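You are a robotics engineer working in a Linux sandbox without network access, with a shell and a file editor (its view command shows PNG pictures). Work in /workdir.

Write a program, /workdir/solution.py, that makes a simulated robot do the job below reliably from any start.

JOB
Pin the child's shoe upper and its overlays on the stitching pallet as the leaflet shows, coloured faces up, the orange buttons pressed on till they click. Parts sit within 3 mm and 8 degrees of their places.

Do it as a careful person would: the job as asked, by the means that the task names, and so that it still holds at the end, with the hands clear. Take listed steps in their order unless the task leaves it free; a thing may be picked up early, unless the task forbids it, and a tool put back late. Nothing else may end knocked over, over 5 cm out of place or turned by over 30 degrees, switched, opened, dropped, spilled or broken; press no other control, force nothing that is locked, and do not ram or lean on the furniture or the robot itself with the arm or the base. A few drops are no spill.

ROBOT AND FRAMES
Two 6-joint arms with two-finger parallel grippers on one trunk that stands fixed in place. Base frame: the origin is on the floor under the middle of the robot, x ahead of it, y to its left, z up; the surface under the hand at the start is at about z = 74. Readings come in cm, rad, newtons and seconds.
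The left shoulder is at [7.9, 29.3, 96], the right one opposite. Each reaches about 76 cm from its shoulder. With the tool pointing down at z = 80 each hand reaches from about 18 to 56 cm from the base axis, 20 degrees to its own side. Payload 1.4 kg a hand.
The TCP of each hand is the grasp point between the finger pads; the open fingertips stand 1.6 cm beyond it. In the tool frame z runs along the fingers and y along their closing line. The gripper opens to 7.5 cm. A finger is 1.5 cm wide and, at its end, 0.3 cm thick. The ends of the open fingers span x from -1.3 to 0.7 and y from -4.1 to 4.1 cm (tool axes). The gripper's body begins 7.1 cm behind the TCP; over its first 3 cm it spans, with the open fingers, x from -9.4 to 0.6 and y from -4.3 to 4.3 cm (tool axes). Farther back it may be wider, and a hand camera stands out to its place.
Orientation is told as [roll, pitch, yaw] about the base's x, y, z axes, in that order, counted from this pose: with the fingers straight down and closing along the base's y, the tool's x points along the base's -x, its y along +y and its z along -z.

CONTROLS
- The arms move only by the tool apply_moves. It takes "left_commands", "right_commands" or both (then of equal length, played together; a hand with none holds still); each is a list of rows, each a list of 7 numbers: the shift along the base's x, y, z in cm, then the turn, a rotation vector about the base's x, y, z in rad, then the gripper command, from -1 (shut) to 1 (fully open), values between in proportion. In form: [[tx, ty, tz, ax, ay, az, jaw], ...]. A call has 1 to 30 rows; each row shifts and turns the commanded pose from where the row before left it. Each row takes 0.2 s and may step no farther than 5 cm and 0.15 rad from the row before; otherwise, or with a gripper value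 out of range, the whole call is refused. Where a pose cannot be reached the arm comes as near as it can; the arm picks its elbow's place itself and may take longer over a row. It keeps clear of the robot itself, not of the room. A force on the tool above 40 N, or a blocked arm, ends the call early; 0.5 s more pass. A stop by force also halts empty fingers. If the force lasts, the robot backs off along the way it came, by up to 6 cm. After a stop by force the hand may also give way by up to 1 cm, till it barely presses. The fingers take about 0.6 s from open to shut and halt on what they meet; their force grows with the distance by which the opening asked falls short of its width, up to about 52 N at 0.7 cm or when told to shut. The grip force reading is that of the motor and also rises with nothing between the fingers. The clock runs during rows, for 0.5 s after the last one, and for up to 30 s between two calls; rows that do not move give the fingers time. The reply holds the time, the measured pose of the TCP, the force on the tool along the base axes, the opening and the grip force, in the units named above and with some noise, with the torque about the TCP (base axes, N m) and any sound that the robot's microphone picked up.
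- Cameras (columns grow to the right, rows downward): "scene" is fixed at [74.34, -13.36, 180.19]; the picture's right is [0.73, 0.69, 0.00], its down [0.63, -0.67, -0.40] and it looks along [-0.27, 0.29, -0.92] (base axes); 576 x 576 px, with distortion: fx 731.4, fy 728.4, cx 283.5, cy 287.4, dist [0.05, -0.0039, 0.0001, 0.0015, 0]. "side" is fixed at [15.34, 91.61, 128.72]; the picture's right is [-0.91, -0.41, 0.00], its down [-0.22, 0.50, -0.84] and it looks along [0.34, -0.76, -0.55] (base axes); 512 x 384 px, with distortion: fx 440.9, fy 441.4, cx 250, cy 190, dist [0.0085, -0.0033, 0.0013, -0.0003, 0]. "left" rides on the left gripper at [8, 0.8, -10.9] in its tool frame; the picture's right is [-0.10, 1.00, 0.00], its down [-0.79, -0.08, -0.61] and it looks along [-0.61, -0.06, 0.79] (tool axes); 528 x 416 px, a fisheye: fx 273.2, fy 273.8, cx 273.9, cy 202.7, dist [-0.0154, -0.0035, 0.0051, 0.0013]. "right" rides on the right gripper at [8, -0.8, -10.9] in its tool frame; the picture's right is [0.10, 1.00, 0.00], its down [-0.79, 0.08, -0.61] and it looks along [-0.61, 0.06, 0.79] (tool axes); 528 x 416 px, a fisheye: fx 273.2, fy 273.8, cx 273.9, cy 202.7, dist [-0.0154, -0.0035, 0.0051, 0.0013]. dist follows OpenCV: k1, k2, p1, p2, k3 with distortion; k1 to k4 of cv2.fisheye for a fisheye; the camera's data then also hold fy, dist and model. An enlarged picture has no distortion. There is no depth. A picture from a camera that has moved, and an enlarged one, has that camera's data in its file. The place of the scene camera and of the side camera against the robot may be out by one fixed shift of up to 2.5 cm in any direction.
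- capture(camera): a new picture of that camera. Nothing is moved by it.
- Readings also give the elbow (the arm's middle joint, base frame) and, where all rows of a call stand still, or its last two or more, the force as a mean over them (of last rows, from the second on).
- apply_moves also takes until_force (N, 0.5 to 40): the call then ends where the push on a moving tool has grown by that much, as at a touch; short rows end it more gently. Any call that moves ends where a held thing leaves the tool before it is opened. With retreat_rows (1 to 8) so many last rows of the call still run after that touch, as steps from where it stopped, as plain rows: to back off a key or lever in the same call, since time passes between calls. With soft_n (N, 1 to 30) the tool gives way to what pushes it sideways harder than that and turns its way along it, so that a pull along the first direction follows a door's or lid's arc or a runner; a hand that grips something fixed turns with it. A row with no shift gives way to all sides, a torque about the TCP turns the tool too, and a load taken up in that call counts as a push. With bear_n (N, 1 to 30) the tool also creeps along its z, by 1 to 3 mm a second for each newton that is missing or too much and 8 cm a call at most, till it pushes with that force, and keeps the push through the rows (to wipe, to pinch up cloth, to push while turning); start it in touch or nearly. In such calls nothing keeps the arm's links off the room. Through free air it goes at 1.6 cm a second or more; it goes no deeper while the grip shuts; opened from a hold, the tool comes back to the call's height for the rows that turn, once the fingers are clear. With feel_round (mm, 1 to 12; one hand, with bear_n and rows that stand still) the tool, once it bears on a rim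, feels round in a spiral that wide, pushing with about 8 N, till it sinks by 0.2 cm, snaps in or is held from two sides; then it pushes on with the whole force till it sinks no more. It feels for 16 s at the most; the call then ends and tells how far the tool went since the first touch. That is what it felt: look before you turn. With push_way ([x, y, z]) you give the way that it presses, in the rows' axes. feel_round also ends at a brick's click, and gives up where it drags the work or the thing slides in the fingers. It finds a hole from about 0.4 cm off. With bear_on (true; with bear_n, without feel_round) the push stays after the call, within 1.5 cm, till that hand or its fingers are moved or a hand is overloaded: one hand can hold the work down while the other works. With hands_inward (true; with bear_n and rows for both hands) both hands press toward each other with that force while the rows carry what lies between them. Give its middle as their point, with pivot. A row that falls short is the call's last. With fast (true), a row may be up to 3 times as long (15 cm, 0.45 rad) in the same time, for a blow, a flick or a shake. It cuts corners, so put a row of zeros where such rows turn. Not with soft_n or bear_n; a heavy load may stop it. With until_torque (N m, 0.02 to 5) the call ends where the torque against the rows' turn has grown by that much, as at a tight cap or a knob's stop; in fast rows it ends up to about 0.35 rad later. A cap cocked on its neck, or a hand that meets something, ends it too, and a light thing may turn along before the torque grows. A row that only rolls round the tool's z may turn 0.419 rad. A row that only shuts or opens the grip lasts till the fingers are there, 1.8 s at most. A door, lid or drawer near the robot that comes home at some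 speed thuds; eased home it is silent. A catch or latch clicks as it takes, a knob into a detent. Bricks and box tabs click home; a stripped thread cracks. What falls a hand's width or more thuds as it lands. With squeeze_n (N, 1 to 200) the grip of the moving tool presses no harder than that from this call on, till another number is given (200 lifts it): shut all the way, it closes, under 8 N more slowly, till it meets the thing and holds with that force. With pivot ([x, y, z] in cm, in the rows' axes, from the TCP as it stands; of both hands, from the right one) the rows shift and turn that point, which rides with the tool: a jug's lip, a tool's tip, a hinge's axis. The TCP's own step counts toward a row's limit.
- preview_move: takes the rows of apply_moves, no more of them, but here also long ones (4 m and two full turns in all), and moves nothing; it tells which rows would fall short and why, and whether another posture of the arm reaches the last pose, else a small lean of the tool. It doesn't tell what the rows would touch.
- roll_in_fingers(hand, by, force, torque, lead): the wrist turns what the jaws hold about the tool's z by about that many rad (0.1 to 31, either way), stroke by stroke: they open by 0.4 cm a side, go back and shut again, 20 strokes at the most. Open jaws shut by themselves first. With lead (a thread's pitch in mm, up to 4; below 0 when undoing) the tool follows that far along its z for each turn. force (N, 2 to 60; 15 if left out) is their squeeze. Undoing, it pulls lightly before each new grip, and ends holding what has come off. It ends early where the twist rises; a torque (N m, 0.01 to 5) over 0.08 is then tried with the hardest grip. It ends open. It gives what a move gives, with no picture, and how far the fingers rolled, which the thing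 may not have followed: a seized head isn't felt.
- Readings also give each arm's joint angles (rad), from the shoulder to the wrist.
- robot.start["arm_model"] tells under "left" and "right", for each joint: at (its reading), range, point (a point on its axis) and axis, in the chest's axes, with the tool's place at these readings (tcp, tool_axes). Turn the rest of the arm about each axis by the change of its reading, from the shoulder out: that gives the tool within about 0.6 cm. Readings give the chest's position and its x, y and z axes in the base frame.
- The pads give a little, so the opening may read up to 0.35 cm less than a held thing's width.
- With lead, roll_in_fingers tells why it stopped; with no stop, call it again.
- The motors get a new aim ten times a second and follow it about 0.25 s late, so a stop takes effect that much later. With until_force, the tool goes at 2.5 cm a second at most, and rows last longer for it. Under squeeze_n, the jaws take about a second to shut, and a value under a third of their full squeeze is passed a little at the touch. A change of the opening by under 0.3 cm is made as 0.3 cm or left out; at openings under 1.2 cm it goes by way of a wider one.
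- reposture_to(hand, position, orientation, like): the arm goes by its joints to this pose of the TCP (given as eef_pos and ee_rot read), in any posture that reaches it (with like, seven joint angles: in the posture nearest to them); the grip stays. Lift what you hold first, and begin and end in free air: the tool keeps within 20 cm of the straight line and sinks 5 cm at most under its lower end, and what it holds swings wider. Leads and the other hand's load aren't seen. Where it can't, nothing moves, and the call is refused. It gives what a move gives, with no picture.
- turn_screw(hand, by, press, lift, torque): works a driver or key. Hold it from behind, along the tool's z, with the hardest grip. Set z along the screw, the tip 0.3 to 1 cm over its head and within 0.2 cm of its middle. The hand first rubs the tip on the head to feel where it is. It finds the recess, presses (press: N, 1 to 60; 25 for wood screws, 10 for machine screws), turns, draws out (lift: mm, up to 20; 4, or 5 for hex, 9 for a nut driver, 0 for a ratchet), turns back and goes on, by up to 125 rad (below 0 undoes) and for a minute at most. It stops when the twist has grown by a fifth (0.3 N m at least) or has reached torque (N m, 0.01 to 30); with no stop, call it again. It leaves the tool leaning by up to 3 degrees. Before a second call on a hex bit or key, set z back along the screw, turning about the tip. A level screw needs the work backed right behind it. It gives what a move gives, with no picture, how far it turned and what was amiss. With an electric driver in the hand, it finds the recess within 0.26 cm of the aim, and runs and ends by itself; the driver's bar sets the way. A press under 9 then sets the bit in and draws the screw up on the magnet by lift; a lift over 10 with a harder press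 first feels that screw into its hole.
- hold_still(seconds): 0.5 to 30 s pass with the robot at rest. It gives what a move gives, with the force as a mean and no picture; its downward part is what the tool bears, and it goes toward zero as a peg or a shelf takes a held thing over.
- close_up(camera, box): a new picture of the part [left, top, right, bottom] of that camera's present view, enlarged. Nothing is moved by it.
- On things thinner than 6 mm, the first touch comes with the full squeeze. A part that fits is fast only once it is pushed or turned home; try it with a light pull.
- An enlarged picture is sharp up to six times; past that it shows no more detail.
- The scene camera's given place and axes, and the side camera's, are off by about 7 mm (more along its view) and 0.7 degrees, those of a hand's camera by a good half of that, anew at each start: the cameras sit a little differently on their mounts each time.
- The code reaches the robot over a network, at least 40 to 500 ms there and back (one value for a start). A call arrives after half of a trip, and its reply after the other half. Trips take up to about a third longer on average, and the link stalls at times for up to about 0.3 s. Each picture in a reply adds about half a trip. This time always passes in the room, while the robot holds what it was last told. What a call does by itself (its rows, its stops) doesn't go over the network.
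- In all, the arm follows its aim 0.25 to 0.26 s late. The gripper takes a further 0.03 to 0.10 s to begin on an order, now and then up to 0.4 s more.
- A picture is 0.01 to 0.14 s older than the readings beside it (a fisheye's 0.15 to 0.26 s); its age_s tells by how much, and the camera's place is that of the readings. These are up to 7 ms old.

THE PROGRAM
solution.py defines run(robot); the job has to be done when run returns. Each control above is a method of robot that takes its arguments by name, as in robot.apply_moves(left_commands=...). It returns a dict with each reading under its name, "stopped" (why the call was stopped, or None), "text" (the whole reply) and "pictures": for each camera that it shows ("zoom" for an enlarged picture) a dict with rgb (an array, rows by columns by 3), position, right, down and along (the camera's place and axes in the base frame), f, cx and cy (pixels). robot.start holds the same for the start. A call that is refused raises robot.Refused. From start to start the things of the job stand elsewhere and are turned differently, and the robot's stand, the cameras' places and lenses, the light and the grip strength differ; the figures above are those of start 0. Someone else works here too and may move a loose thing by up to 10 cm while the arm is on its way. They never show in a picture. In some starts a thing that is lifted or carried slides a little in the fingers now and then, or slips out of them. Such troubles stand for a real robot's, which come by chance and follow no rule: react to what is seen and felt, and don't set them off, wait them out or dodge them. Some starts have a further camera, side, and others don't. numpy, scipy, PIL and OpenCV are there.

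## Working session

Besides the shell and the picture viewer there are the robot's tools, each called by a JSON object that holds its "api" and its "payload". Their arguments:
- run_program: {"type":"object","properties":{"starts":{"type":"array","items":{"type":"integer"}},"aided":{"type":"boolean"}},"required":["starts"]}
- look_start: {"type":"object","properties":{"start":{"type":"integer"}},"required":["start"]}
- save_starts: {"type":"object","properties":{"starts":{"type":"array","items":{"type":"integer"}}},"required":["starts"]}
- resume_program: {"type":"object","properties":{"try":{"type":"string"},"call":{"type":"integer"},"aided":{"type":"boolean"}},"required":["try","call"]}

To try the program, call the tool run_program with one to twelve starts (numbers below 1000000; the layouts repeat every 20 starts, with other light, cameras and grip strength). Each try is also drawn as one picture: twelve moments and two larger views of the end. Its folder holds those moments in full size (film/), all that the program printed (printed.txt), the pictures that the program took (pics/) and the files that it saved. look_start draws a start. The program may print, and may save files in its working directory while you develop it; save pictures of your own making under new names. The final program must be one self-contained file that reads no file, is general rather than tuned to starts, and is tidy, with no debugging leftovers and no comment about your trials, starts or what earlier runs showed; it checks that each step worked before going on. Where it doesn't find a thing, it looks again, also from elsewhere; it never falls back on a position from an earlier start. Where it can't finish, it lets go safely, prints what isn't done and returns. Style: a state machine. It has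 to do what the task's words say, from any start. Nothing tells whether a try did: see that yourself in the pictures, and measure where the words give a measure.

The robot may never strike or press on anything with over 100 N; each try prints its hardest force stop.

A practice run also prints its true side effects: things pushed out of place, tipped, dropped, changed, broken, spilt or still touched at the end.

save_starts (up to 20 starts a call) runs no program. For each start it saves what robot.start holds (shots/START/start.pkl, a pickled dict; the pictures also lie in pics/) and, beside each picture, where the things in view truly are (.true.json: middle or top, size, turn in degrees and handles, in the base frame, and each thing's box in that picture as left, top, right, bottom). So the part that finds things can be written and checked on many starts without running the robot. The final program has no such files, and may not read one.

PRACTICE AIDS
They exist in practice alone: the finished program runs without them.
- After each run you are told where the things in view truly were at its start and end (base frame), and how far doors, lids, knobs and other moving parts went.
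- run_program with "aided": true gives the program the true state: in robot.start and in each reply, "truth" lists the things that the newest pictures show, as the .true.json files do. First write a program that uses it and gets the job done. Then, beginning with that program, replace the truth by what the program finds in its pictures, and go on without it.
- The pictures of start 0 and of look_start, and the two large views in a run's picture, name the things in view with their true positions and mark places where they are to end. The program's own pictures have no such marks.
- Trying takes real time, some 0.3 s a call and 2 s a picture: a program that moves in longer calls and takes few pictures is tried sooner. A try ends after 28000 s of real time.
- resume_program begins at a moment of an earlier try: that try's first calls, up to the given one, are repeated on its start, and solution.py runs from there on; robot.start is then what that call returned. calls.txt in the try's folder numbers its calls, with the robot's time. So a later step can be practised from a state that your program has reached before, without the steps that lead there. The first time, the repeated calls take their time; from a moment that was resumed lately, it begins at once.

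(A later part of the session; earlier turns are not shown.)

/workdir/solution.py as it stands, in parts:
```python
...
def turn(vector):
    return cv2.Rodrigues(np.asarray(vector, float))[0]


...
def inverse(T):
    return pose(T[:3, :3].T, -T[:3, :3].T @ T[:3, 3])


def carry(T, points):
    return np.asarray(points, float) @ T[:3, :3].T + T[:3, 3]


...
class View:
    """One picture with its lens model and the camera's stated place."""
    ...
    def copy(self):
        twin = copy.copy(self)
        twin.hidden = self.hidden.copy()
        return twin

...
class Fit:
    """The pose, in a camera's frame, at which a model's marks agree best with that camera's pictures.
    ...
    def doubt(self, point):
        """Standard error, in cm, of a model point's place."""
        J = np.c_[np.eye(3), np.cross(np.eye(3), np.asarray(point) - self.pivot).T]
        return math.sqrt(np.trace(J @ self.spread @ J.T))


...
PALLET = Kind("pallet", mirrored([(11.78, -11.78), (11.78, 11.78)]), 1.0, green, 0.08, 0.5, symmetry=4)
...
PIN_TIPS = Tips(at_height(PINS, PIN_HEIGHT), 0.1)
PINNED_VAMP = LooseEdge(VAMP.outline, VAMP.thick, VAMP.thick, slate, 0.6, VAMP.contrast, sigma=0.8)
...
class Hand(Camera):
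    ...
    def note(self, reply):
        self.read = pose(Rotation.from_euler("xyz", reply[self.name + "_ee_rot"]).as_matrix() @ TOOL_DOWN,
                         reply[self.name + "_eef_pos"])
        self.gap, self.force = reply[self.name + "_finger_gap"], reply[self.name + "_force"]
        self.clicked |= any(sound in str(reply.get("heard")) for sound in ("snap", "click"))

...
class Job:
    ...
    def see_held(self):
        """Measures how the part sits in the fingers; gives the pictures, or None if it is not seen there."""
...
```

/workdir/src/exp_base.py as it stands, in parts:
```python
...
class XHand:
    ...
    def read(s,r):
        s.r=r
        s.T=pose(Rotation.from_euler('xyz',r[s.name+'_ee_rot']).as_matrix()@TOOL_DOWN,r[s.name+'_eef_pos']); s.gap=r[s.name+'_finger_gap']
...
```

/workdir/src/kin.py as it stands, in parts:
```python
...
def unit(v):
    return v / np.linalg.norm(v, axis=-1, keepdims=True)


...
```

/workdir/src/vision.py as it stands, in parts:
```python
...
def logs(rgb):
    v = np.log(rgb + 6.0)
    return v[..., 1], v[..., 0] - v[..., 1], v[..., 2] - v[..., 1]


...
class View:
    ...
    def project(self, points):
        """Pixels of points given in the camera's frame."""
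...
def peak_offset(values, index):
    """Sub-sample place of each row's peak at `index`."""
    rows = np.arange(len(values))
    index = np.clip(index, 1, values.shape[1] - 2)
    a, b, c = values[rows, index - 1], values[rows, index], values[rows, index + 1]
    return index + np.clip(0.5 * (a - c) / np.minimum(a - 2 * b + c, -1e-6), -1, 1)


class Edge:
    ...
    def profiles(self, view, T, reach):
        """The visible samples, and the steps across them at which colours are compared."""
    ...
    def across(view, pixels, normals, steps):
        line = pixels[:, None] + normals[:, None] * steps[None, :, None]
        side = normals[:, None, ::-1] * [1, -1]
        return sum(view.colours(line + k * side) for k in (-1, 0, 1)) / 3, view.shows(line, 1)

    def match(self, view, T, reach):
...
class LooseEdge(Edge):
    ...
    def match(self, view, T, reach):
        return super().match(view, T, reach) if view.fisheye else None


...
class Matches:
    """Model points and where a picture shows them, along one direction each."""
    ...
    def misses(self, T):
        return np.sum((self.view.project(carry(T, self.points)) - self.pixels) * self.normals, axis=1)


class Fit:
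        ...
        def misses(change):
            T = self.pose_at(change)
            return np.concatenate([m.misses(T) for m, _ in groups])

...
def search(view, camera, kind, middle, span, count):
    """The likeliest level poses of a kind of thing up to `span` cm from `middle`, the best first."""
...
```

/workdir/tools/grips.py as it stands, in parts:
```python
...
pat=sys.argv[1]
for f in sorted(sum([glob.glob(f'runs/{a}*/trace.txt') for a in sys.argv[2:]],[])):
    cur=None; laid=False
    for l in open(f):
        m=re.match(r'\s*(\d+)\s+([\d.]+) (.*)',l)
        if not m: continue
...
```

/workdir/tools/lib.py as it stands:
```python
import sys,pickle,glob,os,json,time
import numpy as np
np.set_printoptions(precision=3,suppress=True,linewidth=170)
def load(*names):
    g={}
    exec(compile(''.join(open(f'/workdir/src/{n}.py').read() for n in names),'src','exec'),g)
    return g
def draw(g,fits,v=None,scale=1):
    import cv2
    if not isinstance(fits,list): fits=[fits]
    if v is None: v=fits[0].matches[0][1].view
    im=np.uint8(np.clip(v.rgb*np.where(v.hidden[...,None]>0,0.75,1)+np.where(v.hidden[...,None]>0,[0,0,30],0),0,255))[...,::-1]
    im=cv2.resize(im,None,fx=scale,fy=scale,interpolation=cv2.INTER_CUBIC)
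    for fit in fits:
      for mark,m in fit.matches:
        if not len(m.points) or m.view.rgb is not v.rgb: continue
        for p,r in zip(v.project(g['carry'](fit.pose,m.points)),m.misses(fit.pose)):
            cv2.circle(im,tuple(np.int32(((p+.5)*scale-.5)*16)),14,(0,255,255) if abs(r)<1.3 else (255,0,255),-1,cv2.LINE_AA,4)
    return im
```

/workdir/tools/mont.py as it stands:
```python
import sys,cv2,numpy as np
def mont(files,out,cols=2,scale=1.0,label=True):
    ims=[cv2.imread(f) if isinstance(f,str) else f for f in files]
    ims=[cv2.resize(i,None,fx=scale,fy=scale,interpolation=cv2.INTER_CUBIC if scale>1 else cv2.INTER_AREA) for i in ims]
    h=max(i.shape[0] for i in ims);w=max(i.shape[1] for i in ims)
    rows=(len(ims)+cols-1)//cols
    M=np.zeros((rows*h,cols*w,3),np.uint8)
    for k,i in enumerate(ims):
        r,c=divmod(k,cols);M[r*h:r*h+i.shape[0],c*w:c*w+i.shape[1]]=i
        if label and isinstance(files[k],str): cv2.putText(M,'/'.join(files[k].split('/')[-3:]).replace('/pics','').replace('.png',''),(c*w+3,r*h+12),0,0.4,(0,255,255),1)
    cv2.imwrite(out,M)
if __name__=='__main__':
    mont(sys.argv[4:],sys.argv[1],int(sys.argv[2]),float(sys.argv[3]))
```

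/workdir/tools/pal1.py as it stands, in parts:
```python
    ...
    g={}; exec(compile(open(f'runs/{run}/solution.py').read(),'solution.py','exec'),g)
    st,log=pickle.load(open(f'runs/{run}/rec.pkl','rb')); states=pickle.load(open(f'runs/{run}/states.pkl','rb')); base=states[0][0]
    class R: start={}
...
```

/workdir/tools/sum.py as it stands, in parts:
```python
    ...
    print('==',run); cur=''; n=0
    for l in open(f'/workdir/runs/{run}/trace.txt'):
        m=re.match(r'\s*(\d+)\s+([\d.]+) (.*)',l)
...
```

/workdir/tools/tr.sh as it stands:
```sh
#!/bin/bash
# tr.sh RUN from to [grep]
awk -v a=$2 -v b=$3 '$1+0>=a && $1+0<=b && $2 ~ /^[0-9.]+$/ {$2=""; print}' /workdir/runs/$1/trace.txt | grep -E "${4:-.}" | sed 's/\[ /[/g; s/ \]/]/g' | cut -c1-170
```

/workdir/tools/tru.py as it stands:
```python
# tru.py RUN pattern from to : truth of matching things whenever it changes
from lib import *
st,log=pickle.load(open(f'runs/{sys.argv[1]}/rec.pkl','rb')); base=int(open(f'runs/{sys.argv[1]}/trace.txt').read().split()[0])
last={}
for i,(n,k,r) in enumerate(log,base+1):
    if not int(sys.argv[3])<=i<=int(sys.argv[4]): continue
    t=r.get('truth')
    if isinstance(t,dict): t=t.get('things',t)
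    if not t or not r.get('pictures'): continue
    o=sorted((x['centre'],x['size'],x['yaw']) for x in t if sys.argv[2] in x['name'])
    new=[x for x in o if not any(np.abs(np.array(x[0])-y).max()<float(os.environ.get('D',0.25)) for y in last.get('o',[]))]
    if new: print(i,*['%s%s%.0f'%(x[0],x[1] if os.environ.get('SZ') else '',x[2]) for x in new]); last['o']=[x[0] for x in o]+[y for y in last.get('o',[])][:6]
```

```bash
cd /workdir; D=0.05 python3 tools/tru.py 013_start114 button 524 572; D=0.05 python3 tools/tru.py 013_start114 pallet 400 700; S=0.75 python3 tools/replay.py 013_start114 533 537 | cut -c1-150
```

```text
524 [26.0, 5.0, 74.6]34 [32.5, 11.8, 74.6]67 [41.1, 11.5, 78.2]107
532 [41.0, 11.5, 77.4]107
536 [41.1, 11.5, 77.0]107
566 [40.8, 11.3, 77.1]136
571 [40.8, 11.6, 78.8]137
401 [48.3, 11.6, 75.2]-91
566 [48.3, 11.5, 75.2]-91
533 780.4  part [42.54 12.31 77.89] tilt [-0.5 -1.1] moved [-0.02 -0.03  0.03] [(88, 89)]
533 780.4  pallet [49.75 12.27 74.99] [(62, 69), (11, 12), (85, 105)] doubt 0.023 True
533 780.4  miss [ 0.04 -0.01] mean [ 0.04 -0.01] z 1.55 1.55
533 780.4 lower
533 780.4  miss [ 0.04 -0.01] mean [ 0.04 -0.01] z 1.55 1.55
537 784.8  part [42.66 12.32 77.47] tilt [-0.6 -1.6] moved [-0.   -0.01  0.01] [(86, 89)]
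537 784.8  pallet [49.81 12.28 74.99] [(59, 67), (8, 12), (87, 104)] doubt 0.023 True
537 784.8  miss [0.03 0.06] mean [0.03 0.06] z 1.15 1.15
537 784.8 press
```

View /tmp/m.png

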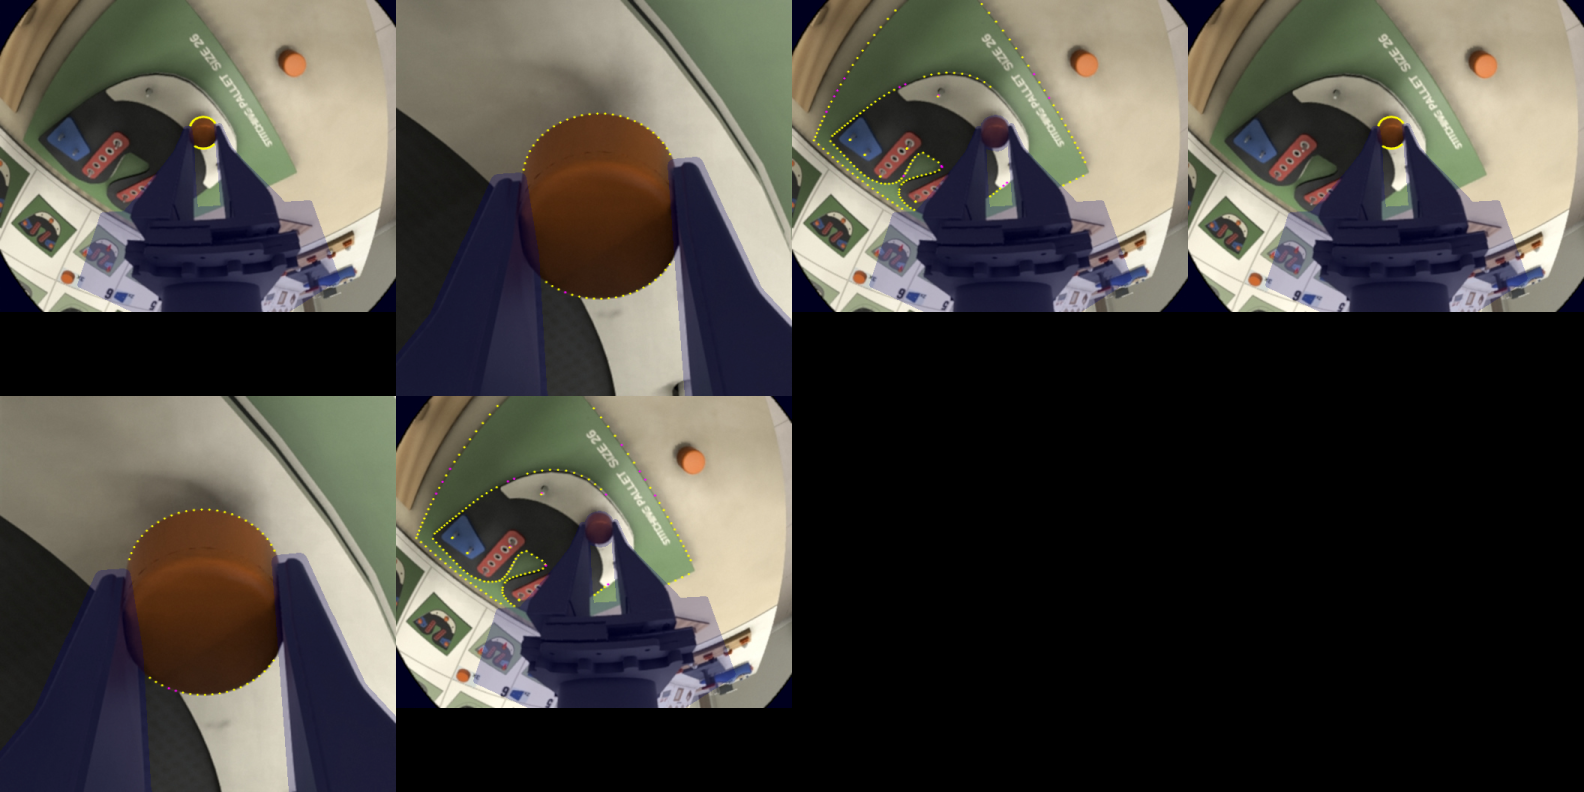

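```bash
cd /workdir; cat > tools/zerr.py <<'E'
# measured hole height minus true, per hold
from lib import *
import re
for run in sorted(sum([glob.glob(f'runs/{a}*') for a in sys.argv[2:]],[])):
    st,log=pickle.load(open(f'{run}/rec.pkl','rb')); out=[]; cur=None
    for l in open(f'{run}/trace.txt'):
        m=re.match(r'\s*(\d+)\s+([\d.]+) (.*)',l)
        if not m: continue
        c,t,x=m.groups(); x=x.strip(); c=int(c)
        if x.startswith('move'):
            w=x.split(); cur=[w[1][:3]+w[w.index('lean')-1][0]+w[w.index('lean')+1],{}] if re.search(sys.argv[1],x) else None
            if cur: out.append(cur); name=w[1]
        if x.startswith('miss') and cur and log[c-1][2].get('pictures'):
            z=np.mean(list(map(float,x.split(' z ')[1].split())))
            tr=[t for t in log[c-1][2]['truth'] if name in t['name']]
            if not tr or z>2.6: continue
            t=max(tr,key=lambda t:t['centre'][2]); 
            half={'button':0.64,'vamp':0.19}.get(name,0.1)
            cur[1][c]=z-(t['centre'][2]-half-75)
    print(run[5:8],run[14:],*['%s:%+.2f'%(n,np.mean(list(d.values()))) for n,d in out if d])
E
python3 tools/zerr.py button 012 013; python3 tools/zerr.py "eyestay|panel|toe|vamp" 013
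```

```text
012 100 butl10:-0.05 butl10:-0.04 butl10:-0.02
012 102 butl0:-0.28 butl10:-0.00 butl20:-0.02
012 103 butl10:-0.12 butl20:-0.07 butl28:-0.07
012 105 butl0:-0.19 butl0:-0.11 butl10:-0.07
012 107 butl10:-0.06 butl20:-0.01 butr20:-0.17
012 111 butl10:-0.08 butl20:-0.03 butl36:-0.06
012 112 butl0:-0.04 butl20:-0.14 butl28:-0.01
012 117 butl20:-0.02 butl28:-0.01
013 104 butl0:-0.19 butl10:-0.01 butl20:-0.04
013 106 butl0:-0.21 butl10:-0.03 butl28:-0.05
013 108 butl0:-0.24 butl20:-0.03 butl20:-0.05
013 109 butl0:-0.14 butl20:-0.04 butr20:-0.11
013 110 butl0:-0.21 butl20:-0.01 butl20:-0.03
013 113 butl20:-0.01 butl28:-0.01 butr28:-0.05
013 114 butl0:-0.27 butl10:-0.08 butl0:-0.05 butl0:-0.02 butl0:-0.01
013 117 butl10:-0.08 butl28:+0.02 butr36:-0.07
013 118 butl0:-0.18 butl0:-0.02 butl10:-0.09
013 119 butl10:-0.08 butl28:-0.05 butl28:-0.05
013 132 butl10:-0.20 butl20:-0.09 butl28:-0.06
013 137 butl20:-0.03 butl28:-0.03 butr28:-0.10
013 104 vaml10:+0.03 toer20:-0.01 eyel20:+0.01 eyel28:-0.02 sidl28:-0.03 sidr36:-0.04
013 106 vaml10:-0.00 toer20:+0.01 eyel20:+0.03 eyel28:+0.03 sidr28:-0.05 sidl28:-0.01
013 108 vaml10:-0.02 toel36:-0.05 eyel10:+0.02 eyel20:-0.02 sidl20:-0.00 sidl28:-0.03
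013 109 vaml10:+0.01 toer10:+0.01 eyer20:-0.00 eyel28:+0.01 sidr20:-0.01 sidl36:-0.06
013 110 vaml10:+0.00 toer36:-0.06 eyel28:-0.02 eyer28:+0.01 sidr28:-0.02 sidl10:+0.01
013 113 vaml20:-0.01 toer36:-0.00 eyer28:-0.00 eyer36:+0.01 sidr28:-0.02 sidl28:+0.00
013 114 vaml10:-0.01 toer28:-0.06 eyel20:+0.07 eyel20:+0.02 sidl28:-0.02 sidl28:+0.01
013 117 vaml20:-0.02 toer36:-0.06 eyel28:+0.02 eyel36:-0.05 sidl28:-0.00 sidl36:-0.06
013 118 vaml10:+0.03 toer36:-0.03 eyel10:+0.02 eyel20:-0.01 sidl20:-0.01 sidl28:-0.02
013 119 vaml20:-0.01 toel10:-0.00 eyel28:-0.04 eyel28:+0.03 sidl36:-0.01 sidl28:-0.03
013 132 vaml20:-0.04 toel36:-0.03 eyel28:+0.01 eyel36:+0.00 sidr28:-0.04 sidl10:-0.12
013 137 vaml28:+0.02 toer36:+0.00 eyel36:+0.02 eyel28:+0.01 sidl28:-0.01 sidr28:-0.00
```

```bash
cd /workdir; tools/tr.sh 013_start114 493 537 "part|miss|pallet" | cut -c1-130; tools/tr.sh 012_start102 574 630 "part|miss" | cut -c1-130
```

```text
502  part [28.28 31.4 74.65] tilt [0.2 -1.6] moved [0. -0.21 -0.06] [(154, 168)]
506  part [28.27 31.42 74.62] tilt [0.4 -1.9] moved [-0.02 0.02 -0.02] [(151, 168)]
511  part [28.38 31.46 74.62] tilt [1.6 -3.1] moved [0.08 -0.02 0.04] [(88, 90)]
516  part [28. 31.43 77.02] tilt [1.4 -3.] moved [0. -0.01 -0.01] [(89, 89)]
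520  part [42.68 12.32 79.81] tilt [0.5 1.7] moved [0.02 0.05 -0.05] [(90, 90)]
520  pallet [49.74 12.3 74.62] [(63, 77), (8, 14), (84, 108)] doubt 0.027 True
520  miss [0.15 0.09] mean [0.15 0.09] z 3.82 3.82
525  part [42.61 12.38 78.59] tilt [-0.2 -0.3] moved [-0. -0.01 0.01] [(88, 90)]
525  pallet [49.74 12.29 74.95] [(62, 71), (9, 12), (86, 106)] doubt 0.026 True
525  miss [0.01 0.07] mean [0.01 0.07] z 2.31 2.31
533  part [42.53 12.31 77.88] tilt [-0.5 -1.2] moved [-0.02 -0.03 0.03] [(88, 89)]
533  pallet [49.75 12.28 74.99] [(58, 69), (11, 12), (84, 105)] doubt 0.024 True
533  miss [0.04 -0.01] mean [0.04 -0.01] z 1.56 1.56
533  miss [0.04 -0.01] mean [0.04 -0.01] z 1.56 1.56
537  part [42.67 12.32 77.48] tilt [-0.5 -1.4] moved [-0. -0.01 0.01] [(88, 89)]
537  pallet [49.81 12.27 74.99] [(58, 67), (9, 12), (88, 104)] doubt 0.023 True
537  miss [0.03 0.06] mean [0.03 0.06] z 1.15 1.15
583  part [32.12 36.84 74.52] tilt [1.8 -3.1] moved [0.07 -0.26 -0.05] [(144, 168)]
587  part [32.11 36.83 74.51] tilt [0.2 -2.6] moved [-0.01 -0. -0.02] [(137, 168)]
593  part [32.13 36.85 74.53] tilt [3.3 -3.1] moved [-0.13 -0.09 0.02] [(80, 81)]
598  part [31.64 36.74 76.69] tilt [4. -3.] moved [0.01 0. -0.02] [(81, 81)]
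602  part [38.17 16.41 79.58] tilt [0.8 1.5] moved [0.03 0.05 -0.31] [(86, 86)]
602  miss [0.45 -0.24] mean [0.45 -0.24] z 3.67 3.67
607  part [38.15 16.48 78.4] tilt [0.3 -0.] moved [-0. -0. 0.] [(83, 87)]
607  miss [-0.11 -0.05] mean [-0.11 -0.05] z 2.14 2.14
611  part [38.22 16.41 77.98] tilt [0.3 0.5] moved [0. 0. -0.] [(87, 87)]
611  miss [0.13 -0.03] mean [0.13 -0.03] z 1.64 1.64
619  part [38.26 16.41 77.85] tilt [-0. 0.] moved [-0. -0. 0.] [(87, 87)]
619  miss [0.02 0.06] mean [0.02 0.06] z 1.53 1.53
619  miss [0.02 0.06] mean [0.02 0.06] z 1.53 1.53
624  part [38.3 16.53 77.33] tilt [-0.2 -0.2] moved [-0. -0. 0.] [(86, 87)]
624  miss [-0.11 0.1] mean [-0.11 0.1] z 1.0 1.0
```

```bash
cd /workdir; tools/tr.sh 013_start114 752 823 "part|miss|pallet" | cut -c1-130;  tools/tr.sh 013_start114 1148 1190 "part|miss|pallet" | cut -c1-130; W=pallet S=2 python3 tools/replay.py 013_start114 537 | cut -c1-150
```

```text
761  part [39.42 30.35 74.83] tilt [2.1 1.4] moved [0.11 0.11 -0.09] [(146, 168)]
765  part [39.35 30.38 74.83] tilt [1. 0.3] moved [-0.07 0.03 0.] [(146, 168)]
771  part [39.49 30.13 74.79] tilt [2.4 1.5] moved [0.22 -0.21 0.13] [(76, 80)]
779  part [39.14 30.12 77.44] tilt [2.5 1.6] moved [-0. -0. 0.01] [(81, 81)]
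783  part [54.12 19.37 79.71] tilt [0.2 0.1] moved [0. 0. 0.01] [(80, 82)]
783  pallet [49.73 12.22 75.07] [(68, 70), (8, 10), (65, 78)] doubt 0.018 True
783  miss [0.47 -0.41] mean [0.47 -0.41] z 3.36 3.36
787  part [54.35 19.3 78.7] tilt [-0.6 0.1] moved [-0. -0.01 -0.01] [(78, 82)]
787  pallet [49.5 11.74 74.92] [(63, 67), (0, 2), (59, 72)] doubt 0.042 True
787  miss [0.01 0.02] mean [0.01 0.02] z 2.5 2.5
795  part [54.26 19.36 77.87] tilt [0.1 0.1] moved [0. 0.01 0.01] [(81, 81)]
795  pallet [49.36 11.71 74.98] [(62, 64), (0, 4), (55, 68)] doubt 0.044 True
795  miss [-0.08 0.06] mean [-0.08 0.06] z 1.61 1.61
816  part [54.25 19.23 77.93] tilt [0.1 0.4] moved [0. 0.01 0.01] [(81, 81)]
816  pallet [49.38 11.63 75.03] [(63, 64), (0, 2), (54, 69)] doubt 0.043 True
816  miss [-0.03 0.02] mean [-0.03 0.02] z 1.56 1.56
816  miss [-0.03 0.02] mean [-0.03 0.02] z 1.56 1.56
823  part [54.35 19.54 77.69] tilt [0.5 0.5] moved [0. 0. 0.] [(81, 81)]
823  pallet [49.45 11.88 74.95] [(61, 64), (0, 4), (54, 67)] doubt 0.044 True
823  miss [-0.08 0.06] mean [-0.08 0.06] z 1.41 1.41
1157  part [29.25 12.21 75.11] tilt [1.5 0.6] moved [0.03 -0.04 -0.06] [(145, 168)]
1162  part [29.29 12.26 75.09] tilt [2. 1.2] moved [0.04 0.04 -0.01] [(135, 168)]
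1167  part [29.31 11.95 75.13] tilt [3.2 0.7] moved [-0.05 -0.32 0.2] [(80, 84)]
1172  part [28.95 12.24 77.7] tilt [2.7 0.9] moved [-0.02 0.01 0.02] [(84, 84)]
1176  part [54.88 19.49 79.99] tilt [-0.4 0.6] moved [0.01 0. 0.01] [(81, 84)]
1176  pallet [49.44 11.94 74.99] [(69, 71), (0, 4), (58, 74)] doubt 0.044 True
1176  miss [0.01 0.63] mean [0.01 0.63] z 3.65 3.65
1181  part [54.55 19.85 78.43] tilt [0.1 0.3] moved [-0. 0. -0.] [(84, 85)]
1181  pallet [49.76 12.25 75.] [(65, 66), (0, 2), (58, 72)] doubt 0.044 True
1181  miss [-0.02 -0.03] mean [-0.02 -0.03] z 2.12 2.12
1190  part [54.67 19.84 78.] tilt [-0. -0.1] moved [0. 0.01 0.01] [(84, 84)]
1190  pallet [49.78 12.26 75.02] [(62, 64), (0, 4), (56, 70)] doubt 0.042 True
1190  miss [-0.02 0.05] mean [-0.02 0.05] z 1.66 1.66
1190  miss [-0.02 0.05] mean [-0.02 0.05] z 1.66 1.66
537 784.8  part [42.66 12.31 77.48] tilt [-0.6 -1.5] moved [-0.   -0.01  0.01] [(86, 89)]
537 784.8  pallet [49.81 12.27 75.  ] [(59, 67), (8, 12), (87, 104)] doubt 0.023 True
537 784.8  miss [0.03 0.06] mean [0.03 0.06] z 1.15 1.15
537 784.8 press
```

View /tmp/m.png

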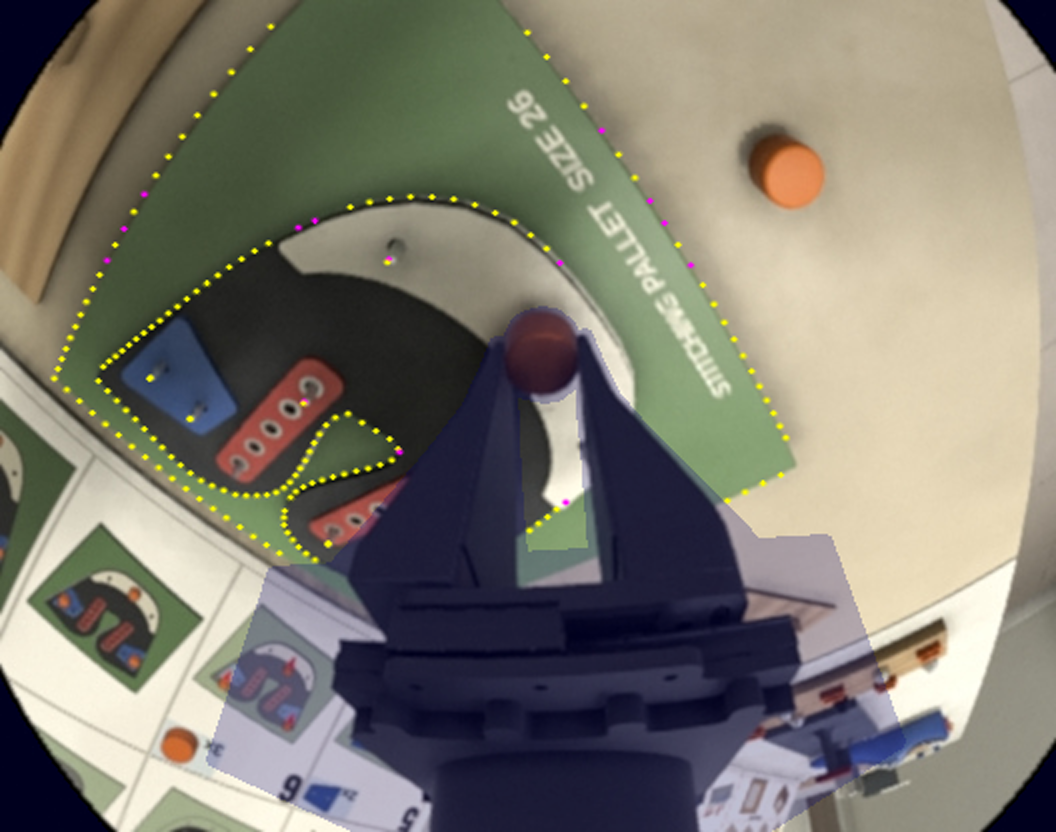

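```bash
cd /workdir; cat > tools/mkset.py <<'E'
# collects button-over-pallet views from recorded runs -> /tmp/bset_*.pkl
from lib import *
import cv2,base64
out=[]
for run in sorted(sum([glob.glob(f'/workdir/runs/{a}*') for a in sys.argv[2:]],[])):
    g={}; exec(compile(open(f'{run}/solution.py').read(),'solution.py','exec'),g)
    st,log=pickle.load(open(f'{run}/rec.pkl','rb')); states=pickle.load(open(f'{run}/states.pkl','rb'))
    un=lambda r: dict(r,pictures={k:dict(p,rgb=cv2.imdecode(p['rgb'],1)[...,::-1].copy()) for k,p in r['pictures'].items()})
    class R:
        Refused=KeyError
        def __init__(s,i): s.i=i; s.start=un(log[i-1][2])
        def __getattr__(s,name):
            def call(**k):
                n,_,r=log[s.i]; s.i+=1
                assert n==name
                return un(r)
            return call
    k=0
    for n0,name,blob in states:
        if name!='lower': continue
        job=g['load_job'](blob,R(n0))
        if job.kind is not g['BUTTON']: continue
        k+=1
        if k>5: break
        # the picture pair just before the lowering
        r=R(n0-2); job=g['load_job'](blob,r); job.hand.note(log[n0-1][2])
        got=[]; g['DEV']['hook']=lambda l,f: got.append(f) if f is not None else None
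        views=job.see_held(); seen=g['inverse'](job.hand.mount)@job.held
        tr=log[n0-1][2]['truth']; b=max([t for t in tr if 'button' in t['name']],key=lambda t:t['centre'][2]); p=[t for t in tr if 'pallet' in t['name']][0]
        out.append(dict(name=run[14:17]+'_'+run[23:]+':%d'%n0,lean=job.hold.lean,pics=[list(log[i][2]['pictures'].values())[0] for i in (n0-2,n0-1)],hidden=[cv2.imencode('.png',v.hidden)[1] for v in views],
            seen=seen,pallet=g['inverse'](job.hand.camera)@job.pallet,target=job.target,b=b,p=p,mount=job.hand.mount))
pickle.dump(out,open(sys.argv[1],'wb')); print(len(out))
E
python3 tools/mkset.py /tmp/bset.pkl 012 013
cat > tools/bt.py <<'E'
from lib import *
import cv2
g=load('kin','vision','shapes'); globals().update(g)
S=pickle.load(open('/tmp/bset.pkl','rb'))
def views_of(d):
    vs=[View(dict(p,rgb=cv2.imdecode(p['rgb'],1)[...,::-1].copy())) for p in d['pics']]
    for v,h in zip(vs,d['hidden']): v.hidden=cv2.imdecode(h,0)
    return vs
def err(d,P):
    hole=carry(inverse(P)@d['seen'],[(0,0,-1.33)])[0]
    t=turn([0,0,-np.radians(d['p']['yaw']+90)])@(np.array(d['b']['centre'])-d['p']['centre']); t[2]=d['b']['centre'][2]-0.64-75
    t[:2]=turn([0,0,math.pi/2])[:2,:2]@t[:2]
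    return hole-t
def test(variants,sel=lambda d:True):
    rows=[]
    for d in S:
        if not sel(d): continue
        vs=views_of(d); near=d['target'][:3,3]
        fits=[f(vs,d,near) for f in variants.values()]
        rows.append((d['target'][0,3]==0,d['lean'],[np.r_[err(d,f.pose),f.doubt(near)] for f in fits],d['name']))
    print(' '*14,*['%-34s'%k for k in variants])
    for toe in (1,0):
        for lo,hi in((0,0),(10,10),(20,50)):
            E=np.array([r[2] for r in rows if r[0]==toe and lo<=r[1]<=hi])
            if len(E): print('toe' if toe else 'pan',lo,'n=%2d'%len(E),*['| z%+.2f±%.2f xy%.2f d%.3f     '%(e[:,2].mean(),e[:,2].std(),np.sqrt((e[:,:2]**2).sum(1).mean()),e[:,3].mean()) for e in E.transpose(1,0,2)])
    return rows
F=lambda marks:(lambda vs,d,near:Fit(vs,marks,d['pallet'],[0.3]*3+[0.02]*3,0.35,near))
if __name__=='__main__':
    import copy
    V2=copy.copy(PINNED_VAMP); keep=V2.points[:,1]>-2.3; V2.points,V2.normals=V2.points[keep],V2.normals[keep]
    test({'all':F([PALLET.edge,PIN_TIPS,PINNED_VAMP]),'edge+pins':F([PALLET.edge,PIN_TIPS]),'no toe':F([PALLET.edge,PIN_TIPS,V2]),'pins+vamp':F([PIN_TIPS,PINNED_VAMP])})
E
python3 tools/bt.py
```

```text
Traceback (most recent call last):
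  File "/workdir/tools/mkset.py", line 26, in <module>
    r=R(n0-2); job=g['load_job'](blob,r); job.hand.note(log[n0-1][2])
                                          ~~~~~~~~~~~~~^^^^^^^^^^^^^^
  File "solution.py", line 805, in note
    self.read = pose(Rotation.from_euler("xyz", reply[self.name + "_ee_rot"]).as_matrix() @ TOOL_DOWN,
                                                ~~~~~^^^^^^^^^^^^^^^^^^^^^^^
KeyError: 'left_ee_rot'
Traceback (most recent call last):
  File "/workdir/tools/bt.py", line 4, in <module>
    S=pickle.load(open('/tmp/bset.pkl','rb'))
                  ~~~~^^^^^^^^^^^^^^^^^^^^^^
FileNotFoundError: [Errno 2] No such file or directory: '/tmp/bset.pkl'
```

```bash
cd /workdir; sed -i 's/; job.hand.note(log\[n0-1\]\[2\])//' tools/mkset.py; python3 tools/mkset.py /tmp/bset.pkl 012 013 && python3 tools/bt.py
```

```text
70
               all                                edge+pins                          no toe                             pins+vamp                         
toe 0 n= 6 | z-0.18±0.04 xy0.17 d0.027      | z-0.16±0.05 xy0.17 d0.030      | z-0.18±0.05 xy0.18 d0.029      | z-0.07±0.10 xy0.14 d0.074     
toe 10 n= 6 | z-0.07±0.02 xy0.09 d0.023      | z-0.07±0.03 xy0.09 d0.031      | z-0.07±0.03 xy0.08 d0.028      | z-0.20±0.06 xy0.09 d0.068     
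toe 20 n= 4 | z-0.07±0.03 xy0.13 d0.018      | z-0.07±0.03 xy0.13 d0.020      | z-0.07±0.03 xy0.13 d0.020      | z-0.19±0.09 xy0.12 d0.041     
pan 0 n=10 | z-0.16±0.11 xy0.15 d0.035      | z-0.20±0.13 xy0.12 d0.068      | z-0.15±0.10 xy0.15 d0.036      | z-0.22±0.15 xy0.18 d0.084     
pan 10 n=14 | z-0.06±0.04 xy0.08 d0.022      | z-0.05±0.04 xy0.08 d0.024      | z-0.06±0.04 xy0.08 d0.023      | z-0.15±0.07 xy0.12 d0.051     
pan 20 n=30 | z-0.06±0.05 xy0.15 d0.023      | z-0.06±0.05 xy0.15 d0.026      | z-0.05±0.04 xy0.14 d0.024      | z-0.09±0.06 xy0.15 d0.043     
```

```bash
cd /workdir; sed -i "s/d\['target'\]\[0,3\]==0/abs(d['target'][0,3])<0.5/" tools/bt.py; python3 tools/bt.py; cat > /tmp/t.py <<'E'
import sys; sys.path.insert(0,'tools')
from bt import *
from mont import mont
ims=[]
for d in S:
    if abs(d['target'][0,3])<0.5 and d['lean']==0:
        vs=views_of(d); near=d['target'][:3,3]
        f=F([PALLET.edge,PIN_TIPS,PINNED_VAMP])(vs,d,near); e=err(d,f.pose)
        print(d['name'],'err',e.round(2),'cam',inverse(f.pose)[:3,3].round(1))
        if len(ims)<4:
            im=cv2.resize(np.uint8(vs[0].rgb[...,::-1]),None,fx=1.6,fy=1.6,interpolation=cv2.INTER_CUBIC)
            for mark,m in f.matches:
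                if m.view is not vs[0]: continue
                for p,n,r in zip(vs[0].project(carry(f.pose,m.points)),m.normals,m.misses(f.pose)):
                    a=(p+.5)*1.6-.5; cv2.line(im,tuple(np.int32(a*16)),tuple(np.int32((a-n*r*20)*16)),(0,255,255) if mark is not PIN_TIPS else (255,0,255),1,cv2.LINE_AA,4)
            ims.append(im[:500])
mont(ims,'/tmp/m.png',2,1)
E
python3 /tmp/t.py
```

```text
               all                                edge+pins                          no toe                             pins+vamp                         
toe 0 n= 9 | z-0.21±0.06 xy0.16 d0.027      | z-0.19±0.06 xy0.16 d0.030      | z-0.20±0.05 xy0.16 d0.029      | z-0.08±0.09 xy0.13 d0.074     
toe 10 n= 8 | z-0.07±0.03 xy0.08 d0.024      | z-0.07±0.03 xy0.08 d0.030      | z-0.07±0.03 xy0.08 d0.028      | z-0.19±0.06 xy0.11 d0.070     
toe 20 n= 6 | z-0.06±0.04 xy0.11 d0.019      | z-0.05±0.04 xy0.11 d0.022      | z-0.06±0.04 xy0.11 d0.021      | z-0.14±0.11 xy0.10 d0.046     
pan 0 n= 7 | z-0.12±0.11 xy0.16 d0.039      | z-0.18±0.15 xy0.12 d0.084      | z-0.12±0.10 xy0.16 d0.040      | z-0.28±0.15 xy0.21 d0.088     
pan 10 n=12 | z-0.06±0.04 xy0.08 d0.022      | z-0.05±0.04 xy0.08 d0.023      | z-0.06±0.05 xy0.08 d0.022      | z-0.15±0.07 xy0.11 d0.047     
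pan 20 n=28 | z-0.06±0.05 xy0.15 d0.023      | z-0.06±0.05 xy0.15 d0.026      | z-0.05±0.04 xy0.14 d0.024      | z-0.09±0.06 xy0.15 d0.042     
012_102:619 err [ 0.07  0.01 -0.24] cam [  5.6 -13.1  14.3]
012_105:417 err [ 0.08 -0.04 -0.16] cam [-8.2 -8.5 14.7]
013_104:460 err [-0.16  0.12 -0.17] cam [  6.4 -11.4  13.7]
013_106:382 err [-0.17  0.03 -0.23] cam [  5.8 -14.2  15.3]
013_108:427 err [-0.08  0.14 -0.32] cam [  6.3 -11.5  13.8]
013_109:417 err [ 0.02  0.1  -0.1 ] cam [  5.2 -13.3  14.5]
013_110:499 err [-0.06  0.1  -0.24] cam [  6.  -14.   14.9]
013_114:533 err [-0.19  0.1  -0.21] cam [  7.2 -12.3  14.6]
013_118:404 err [-0.17  0.12 -0.21] cam [  6.4 -11.9  13.9]
```

View /tmp/m.png

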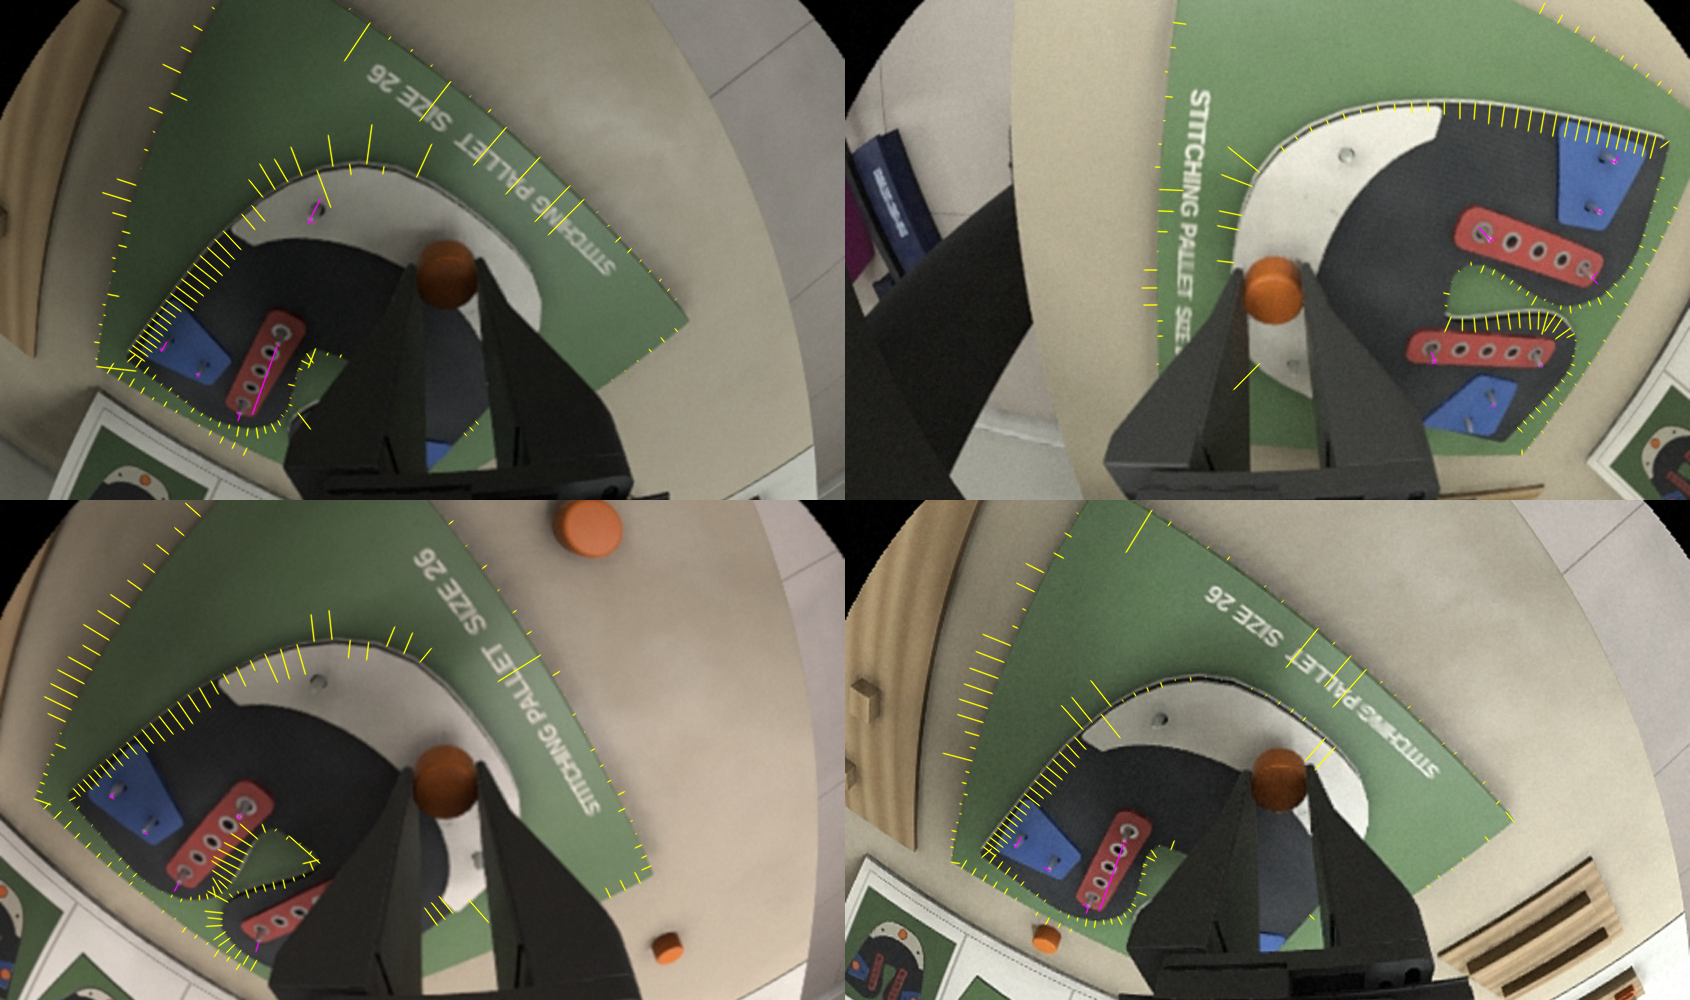

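```bash
cd /workdir; cat > /tmp/t.py <<'E'
import sys; sys.path.insert(0,'tools')
from bt import *
class Hue(Edge):
    gam=1.0
    def match(self, view, T, reach):
        points, pixels, normals, wall, steps = self.profiles(view, T, reach)
        if not len(points):
            return None
        rgb, seen = self.across(view, pixels, normals, steps)
        width = 2.0 if reach < 8 else 3.5
        fall = -gaussian_filter1d(self.tone(rgb), width, axis=1, order=1) * width * 2.5
        score = np.tanh(fall / (3 * self.contrast))
        if self.thick:
            shade = -gaussian_filter1d(logs(rgb)[0], width, axis=1, order=1) * width * 2.5
            inner = np.clip(np.arange(len(steps)) - np.rint(2 * wall)[:, None].astype(int), 0, len(steps) - 1)
            score += 0.4 * np.tanh(np.take_along_axis(shade, inner, 1) / 0.3) * (wall[:, None] > 3) * (score > 0.2)
        score = np.where(seen & (np.abs(steps) <= reach), score * (1 - 0.35 * (steps / reach) ** 2), -1)
        best = np.argmax(score, axis=1)
        rows=np.arange(len(best)); sm=gaussian_filter1d(rgb**self.gam,1.6,axis=1)
        cin,cout=sm[rows,np.clip(best-6,0,None)],unit(sm[rows,np.clip(best+7,0,len(steps)-1)])
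        u=cin-np.sum(cin*cout,1,keepdims=True)*cout
        slope=-np.sum(gaussian_filter1d(rgb**self.gam, self.s, axis=1, order=1)*u[:,None],2)
        near = np.abs(np.arange(len(steps)) - best[:, None]) <= 3
        place = peak_offset(slope, np.argmax(slope * near, axis=1))
        found = fall[np.arange(len(best)), best] > self.contrast
        return Matches(view, points, pixels + normals * (steps[0] + place / 2)[:, None], normals, found, self.sigma)
def mk(gam,s):
    e=Hue(PALLET.outline,0.0,1.0,green,PALLET.length/110,0.08); e.gam=gam; e.s=s; return e
test({'hue':F([mk(1,2),PIN_TIPS,PINNED_VAMP]),'hue lin':F([mk(2.2,2),PIN_TIPS,PINNED_VAMP]),'hue+pins':F([mk(1,2),PIN_TIPS]),'lin+pins':F([mk(2.2,2),PIN_TIPS])})
E
python3 /tmp/t.py
```

```text
               hue                                hue lin                            hue+pins                           lin+pins                          
toe 0 n= 9 | z-0.11±0.04 xy0.11 d0.025      | z-0.10±0.04 xy0.12 d0.026      | z-0.11±0.04 xy0.12 d0.029      | z-0.11±0.04 xy0.12 d0.030     
toe 10 n= 8 | z-0.05±0.02 xy0.13 d0.025      | z-0.10±0.03 xy0.18 d0.025      | z-0.05±0.02 xy0.14 d0.033      | z-0.10±0.03 xy0.21 d0.034     
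toe 20 n= 6 | z-0.04±0.05 xy0.13 d0.020      | z-0.08±0.05 xy0.11 d0.021      | z-0.04±0.05 xy0.13 d0.023      | z-0.08±0.04 xy0.12 d0.023     
pan 0 n= 7 | z-0.03±0.09 xy0.22 d0.041      | z-0.03±0.08 xy0.28 d0.044      | z-0.10±0.11 xy0.19 d0.098      | z-0.25±0.11 xy0.18 d0.101     
pan 10 n=12 | z-0.02±0.04 xy0.12 d0.023      | z-0.08±0.05 xy0.16 d0.023      | z-0.01±0.05 xy0.12 d0.025      | z-0.08±0.03 xy0.17 d0.026     
pan 20 n=28 | z-0.04±0.06 xy0.15 d0.024      | z-0.08±0.05 xy0.14 d0.025      | z-0.03±0.06 xy0.15 d0.028      | z-0.09±0.04 xy0.16 d0.028     
```

```bash
cd /workdir; cat > /tmp/t.py <<'E'
import sys; sys.path.insert(0,'tools')
from lib import *
import re
for run in sorted(glob.glob('runs/01[23]*'))[::2]:
    st,log=pickle.load(open(f'{run}/rec.pkl','rb')); cur=None
    for l in open(f'{run}/trace.txt'):
        m=re.match(r'\s*(\d+)\s+([\d.]+) (.*)',l)
        if not m: continue
        c,t,x=m.groups(); x=x.strip(); c=int(c)
        if x.startswith('move'): side=x.split('lean')[0].split()[-1]
        if x.startswith('miss'): z=float(x.split()[-1])
        if x=='press':
            t=max([t for t in log[c-1][2]['truth'] if 'button' in t['name']],key=lambda t:t['centre'][2])
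            z0=[r[side+'_eef_pos'][2] for _,_,r in log[:c] if side+'_eef_pos' in r][-1]
            cur='%s:%d meas %.2f true %.2f '%(run[14:],c,z,t['centre'][2]-75.64); zt=t['centre'][2]-75.64
        if x.startswith('pressed'):
            zz=float(x.split(']')[0].split()[-1]); f=float(x.split(']')[1].split()[-1]); cur+=' %.2f/%.0f'%(zt+zz-z0,f)
        if x.startswith('eased'): print(cur)
E
python3 /tmp/t.py
```

```text
100:416 meas 0.77 true 0.86  0.76/5 0.61/9
100:472 meas 0.82 true 0.86  0.69/4 0.60/7 0.49/9
100:530 meas 1.02 true 1.06  0.72/4 0.66/5 0.51/7
103:433 meas 0.86 true 0.96  0.92/3 0.88/7 0.80/10
103:491 meas 0.91 true 0.96  1.12/3 1.11/6 1.07/7 0.97/10
103:553 meas 1.17 true 1.26  1.18/4 1.17/5 1.14/8 1.01/10
107:397 meas 1.08 true 1.16  0.52/4 0.45/5 0.39/8 0.26/10
107:461 meas 0.74 true 0.76  0.36/4 0.29/6 0.21/7 0.09/10
107:525 meas 0.73 true 0.96  0.51/3 0.46/6 0.38/7 0.26/8
112:592 meas 0.92 true 0.96  0.51/3 0.45/6 0.34/7
112:650 meas 1.00 true 1.16  0.53/2 0.48/4 0.45/7 0.32/9
112:716 meas 0.76 true 0.76  0.52/3 0.47/5 0.43/6 0.38/10 0.29/12
104:464 meas 0.89 true 1.06  0.62/4 0.54/6 0.40/11
104:517 meas 0.83 true 0.86  0.64/2 0.57/6 0.43/8
104:577 meas 1.10 true 1.16  0.51/2 0.47/4 0.42/7 0.27/9
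108:431 meas 0.96 true 1.16  0.64/2 0.48/4
108:499 meas 0.80 true 0.86  0.68/2 0.61/6 0.50/9
108:562 meas 0.73 true 0.76  0.63/4 0.55/6 0.44/8
110:503 meas 0.99 true 1.16  0.68/3 0.53/6
110:588 meas 1.06 true 1.06  0.34/3 0.29/6 0.14/7
110:665 meas 1.06 true 1.06  0.17/4 0.09/5 0.04/8 -0.10/8
114:537 meas 1.15 true 1.36  1.12/5 1.06/8 1.01/11 0.95/15 0.89/19 0.84/21 0.79/24 0.67/28 -0.31/26 -0.36/28
114:646 meas 0.86 true 0.96  0.51/2 0.44/5 0.31/8
114:1474 meas 0.80 true 0.76  0.69/3 0.61/5 0.49/8
118:408 meas 0.95 true 1.06  0.73/5 0.57/11
118:483 meas 0.85 true 0.86  0.64/4 0.52/6
118:555 meas 0.74 true 0.86  0.64/4 0.56/7 0.46/10
132:554 meas 0.76 true 1.06  0.46/2 0.41/6 0.28/8
132:616 meas 1.02 true 1.06  0.64/3 0.59/5 0.54/8 0.42/10
132:675 meas 0.81 true 0.86  0.65/2 0.59/4 0.54/7 0.48/10
```

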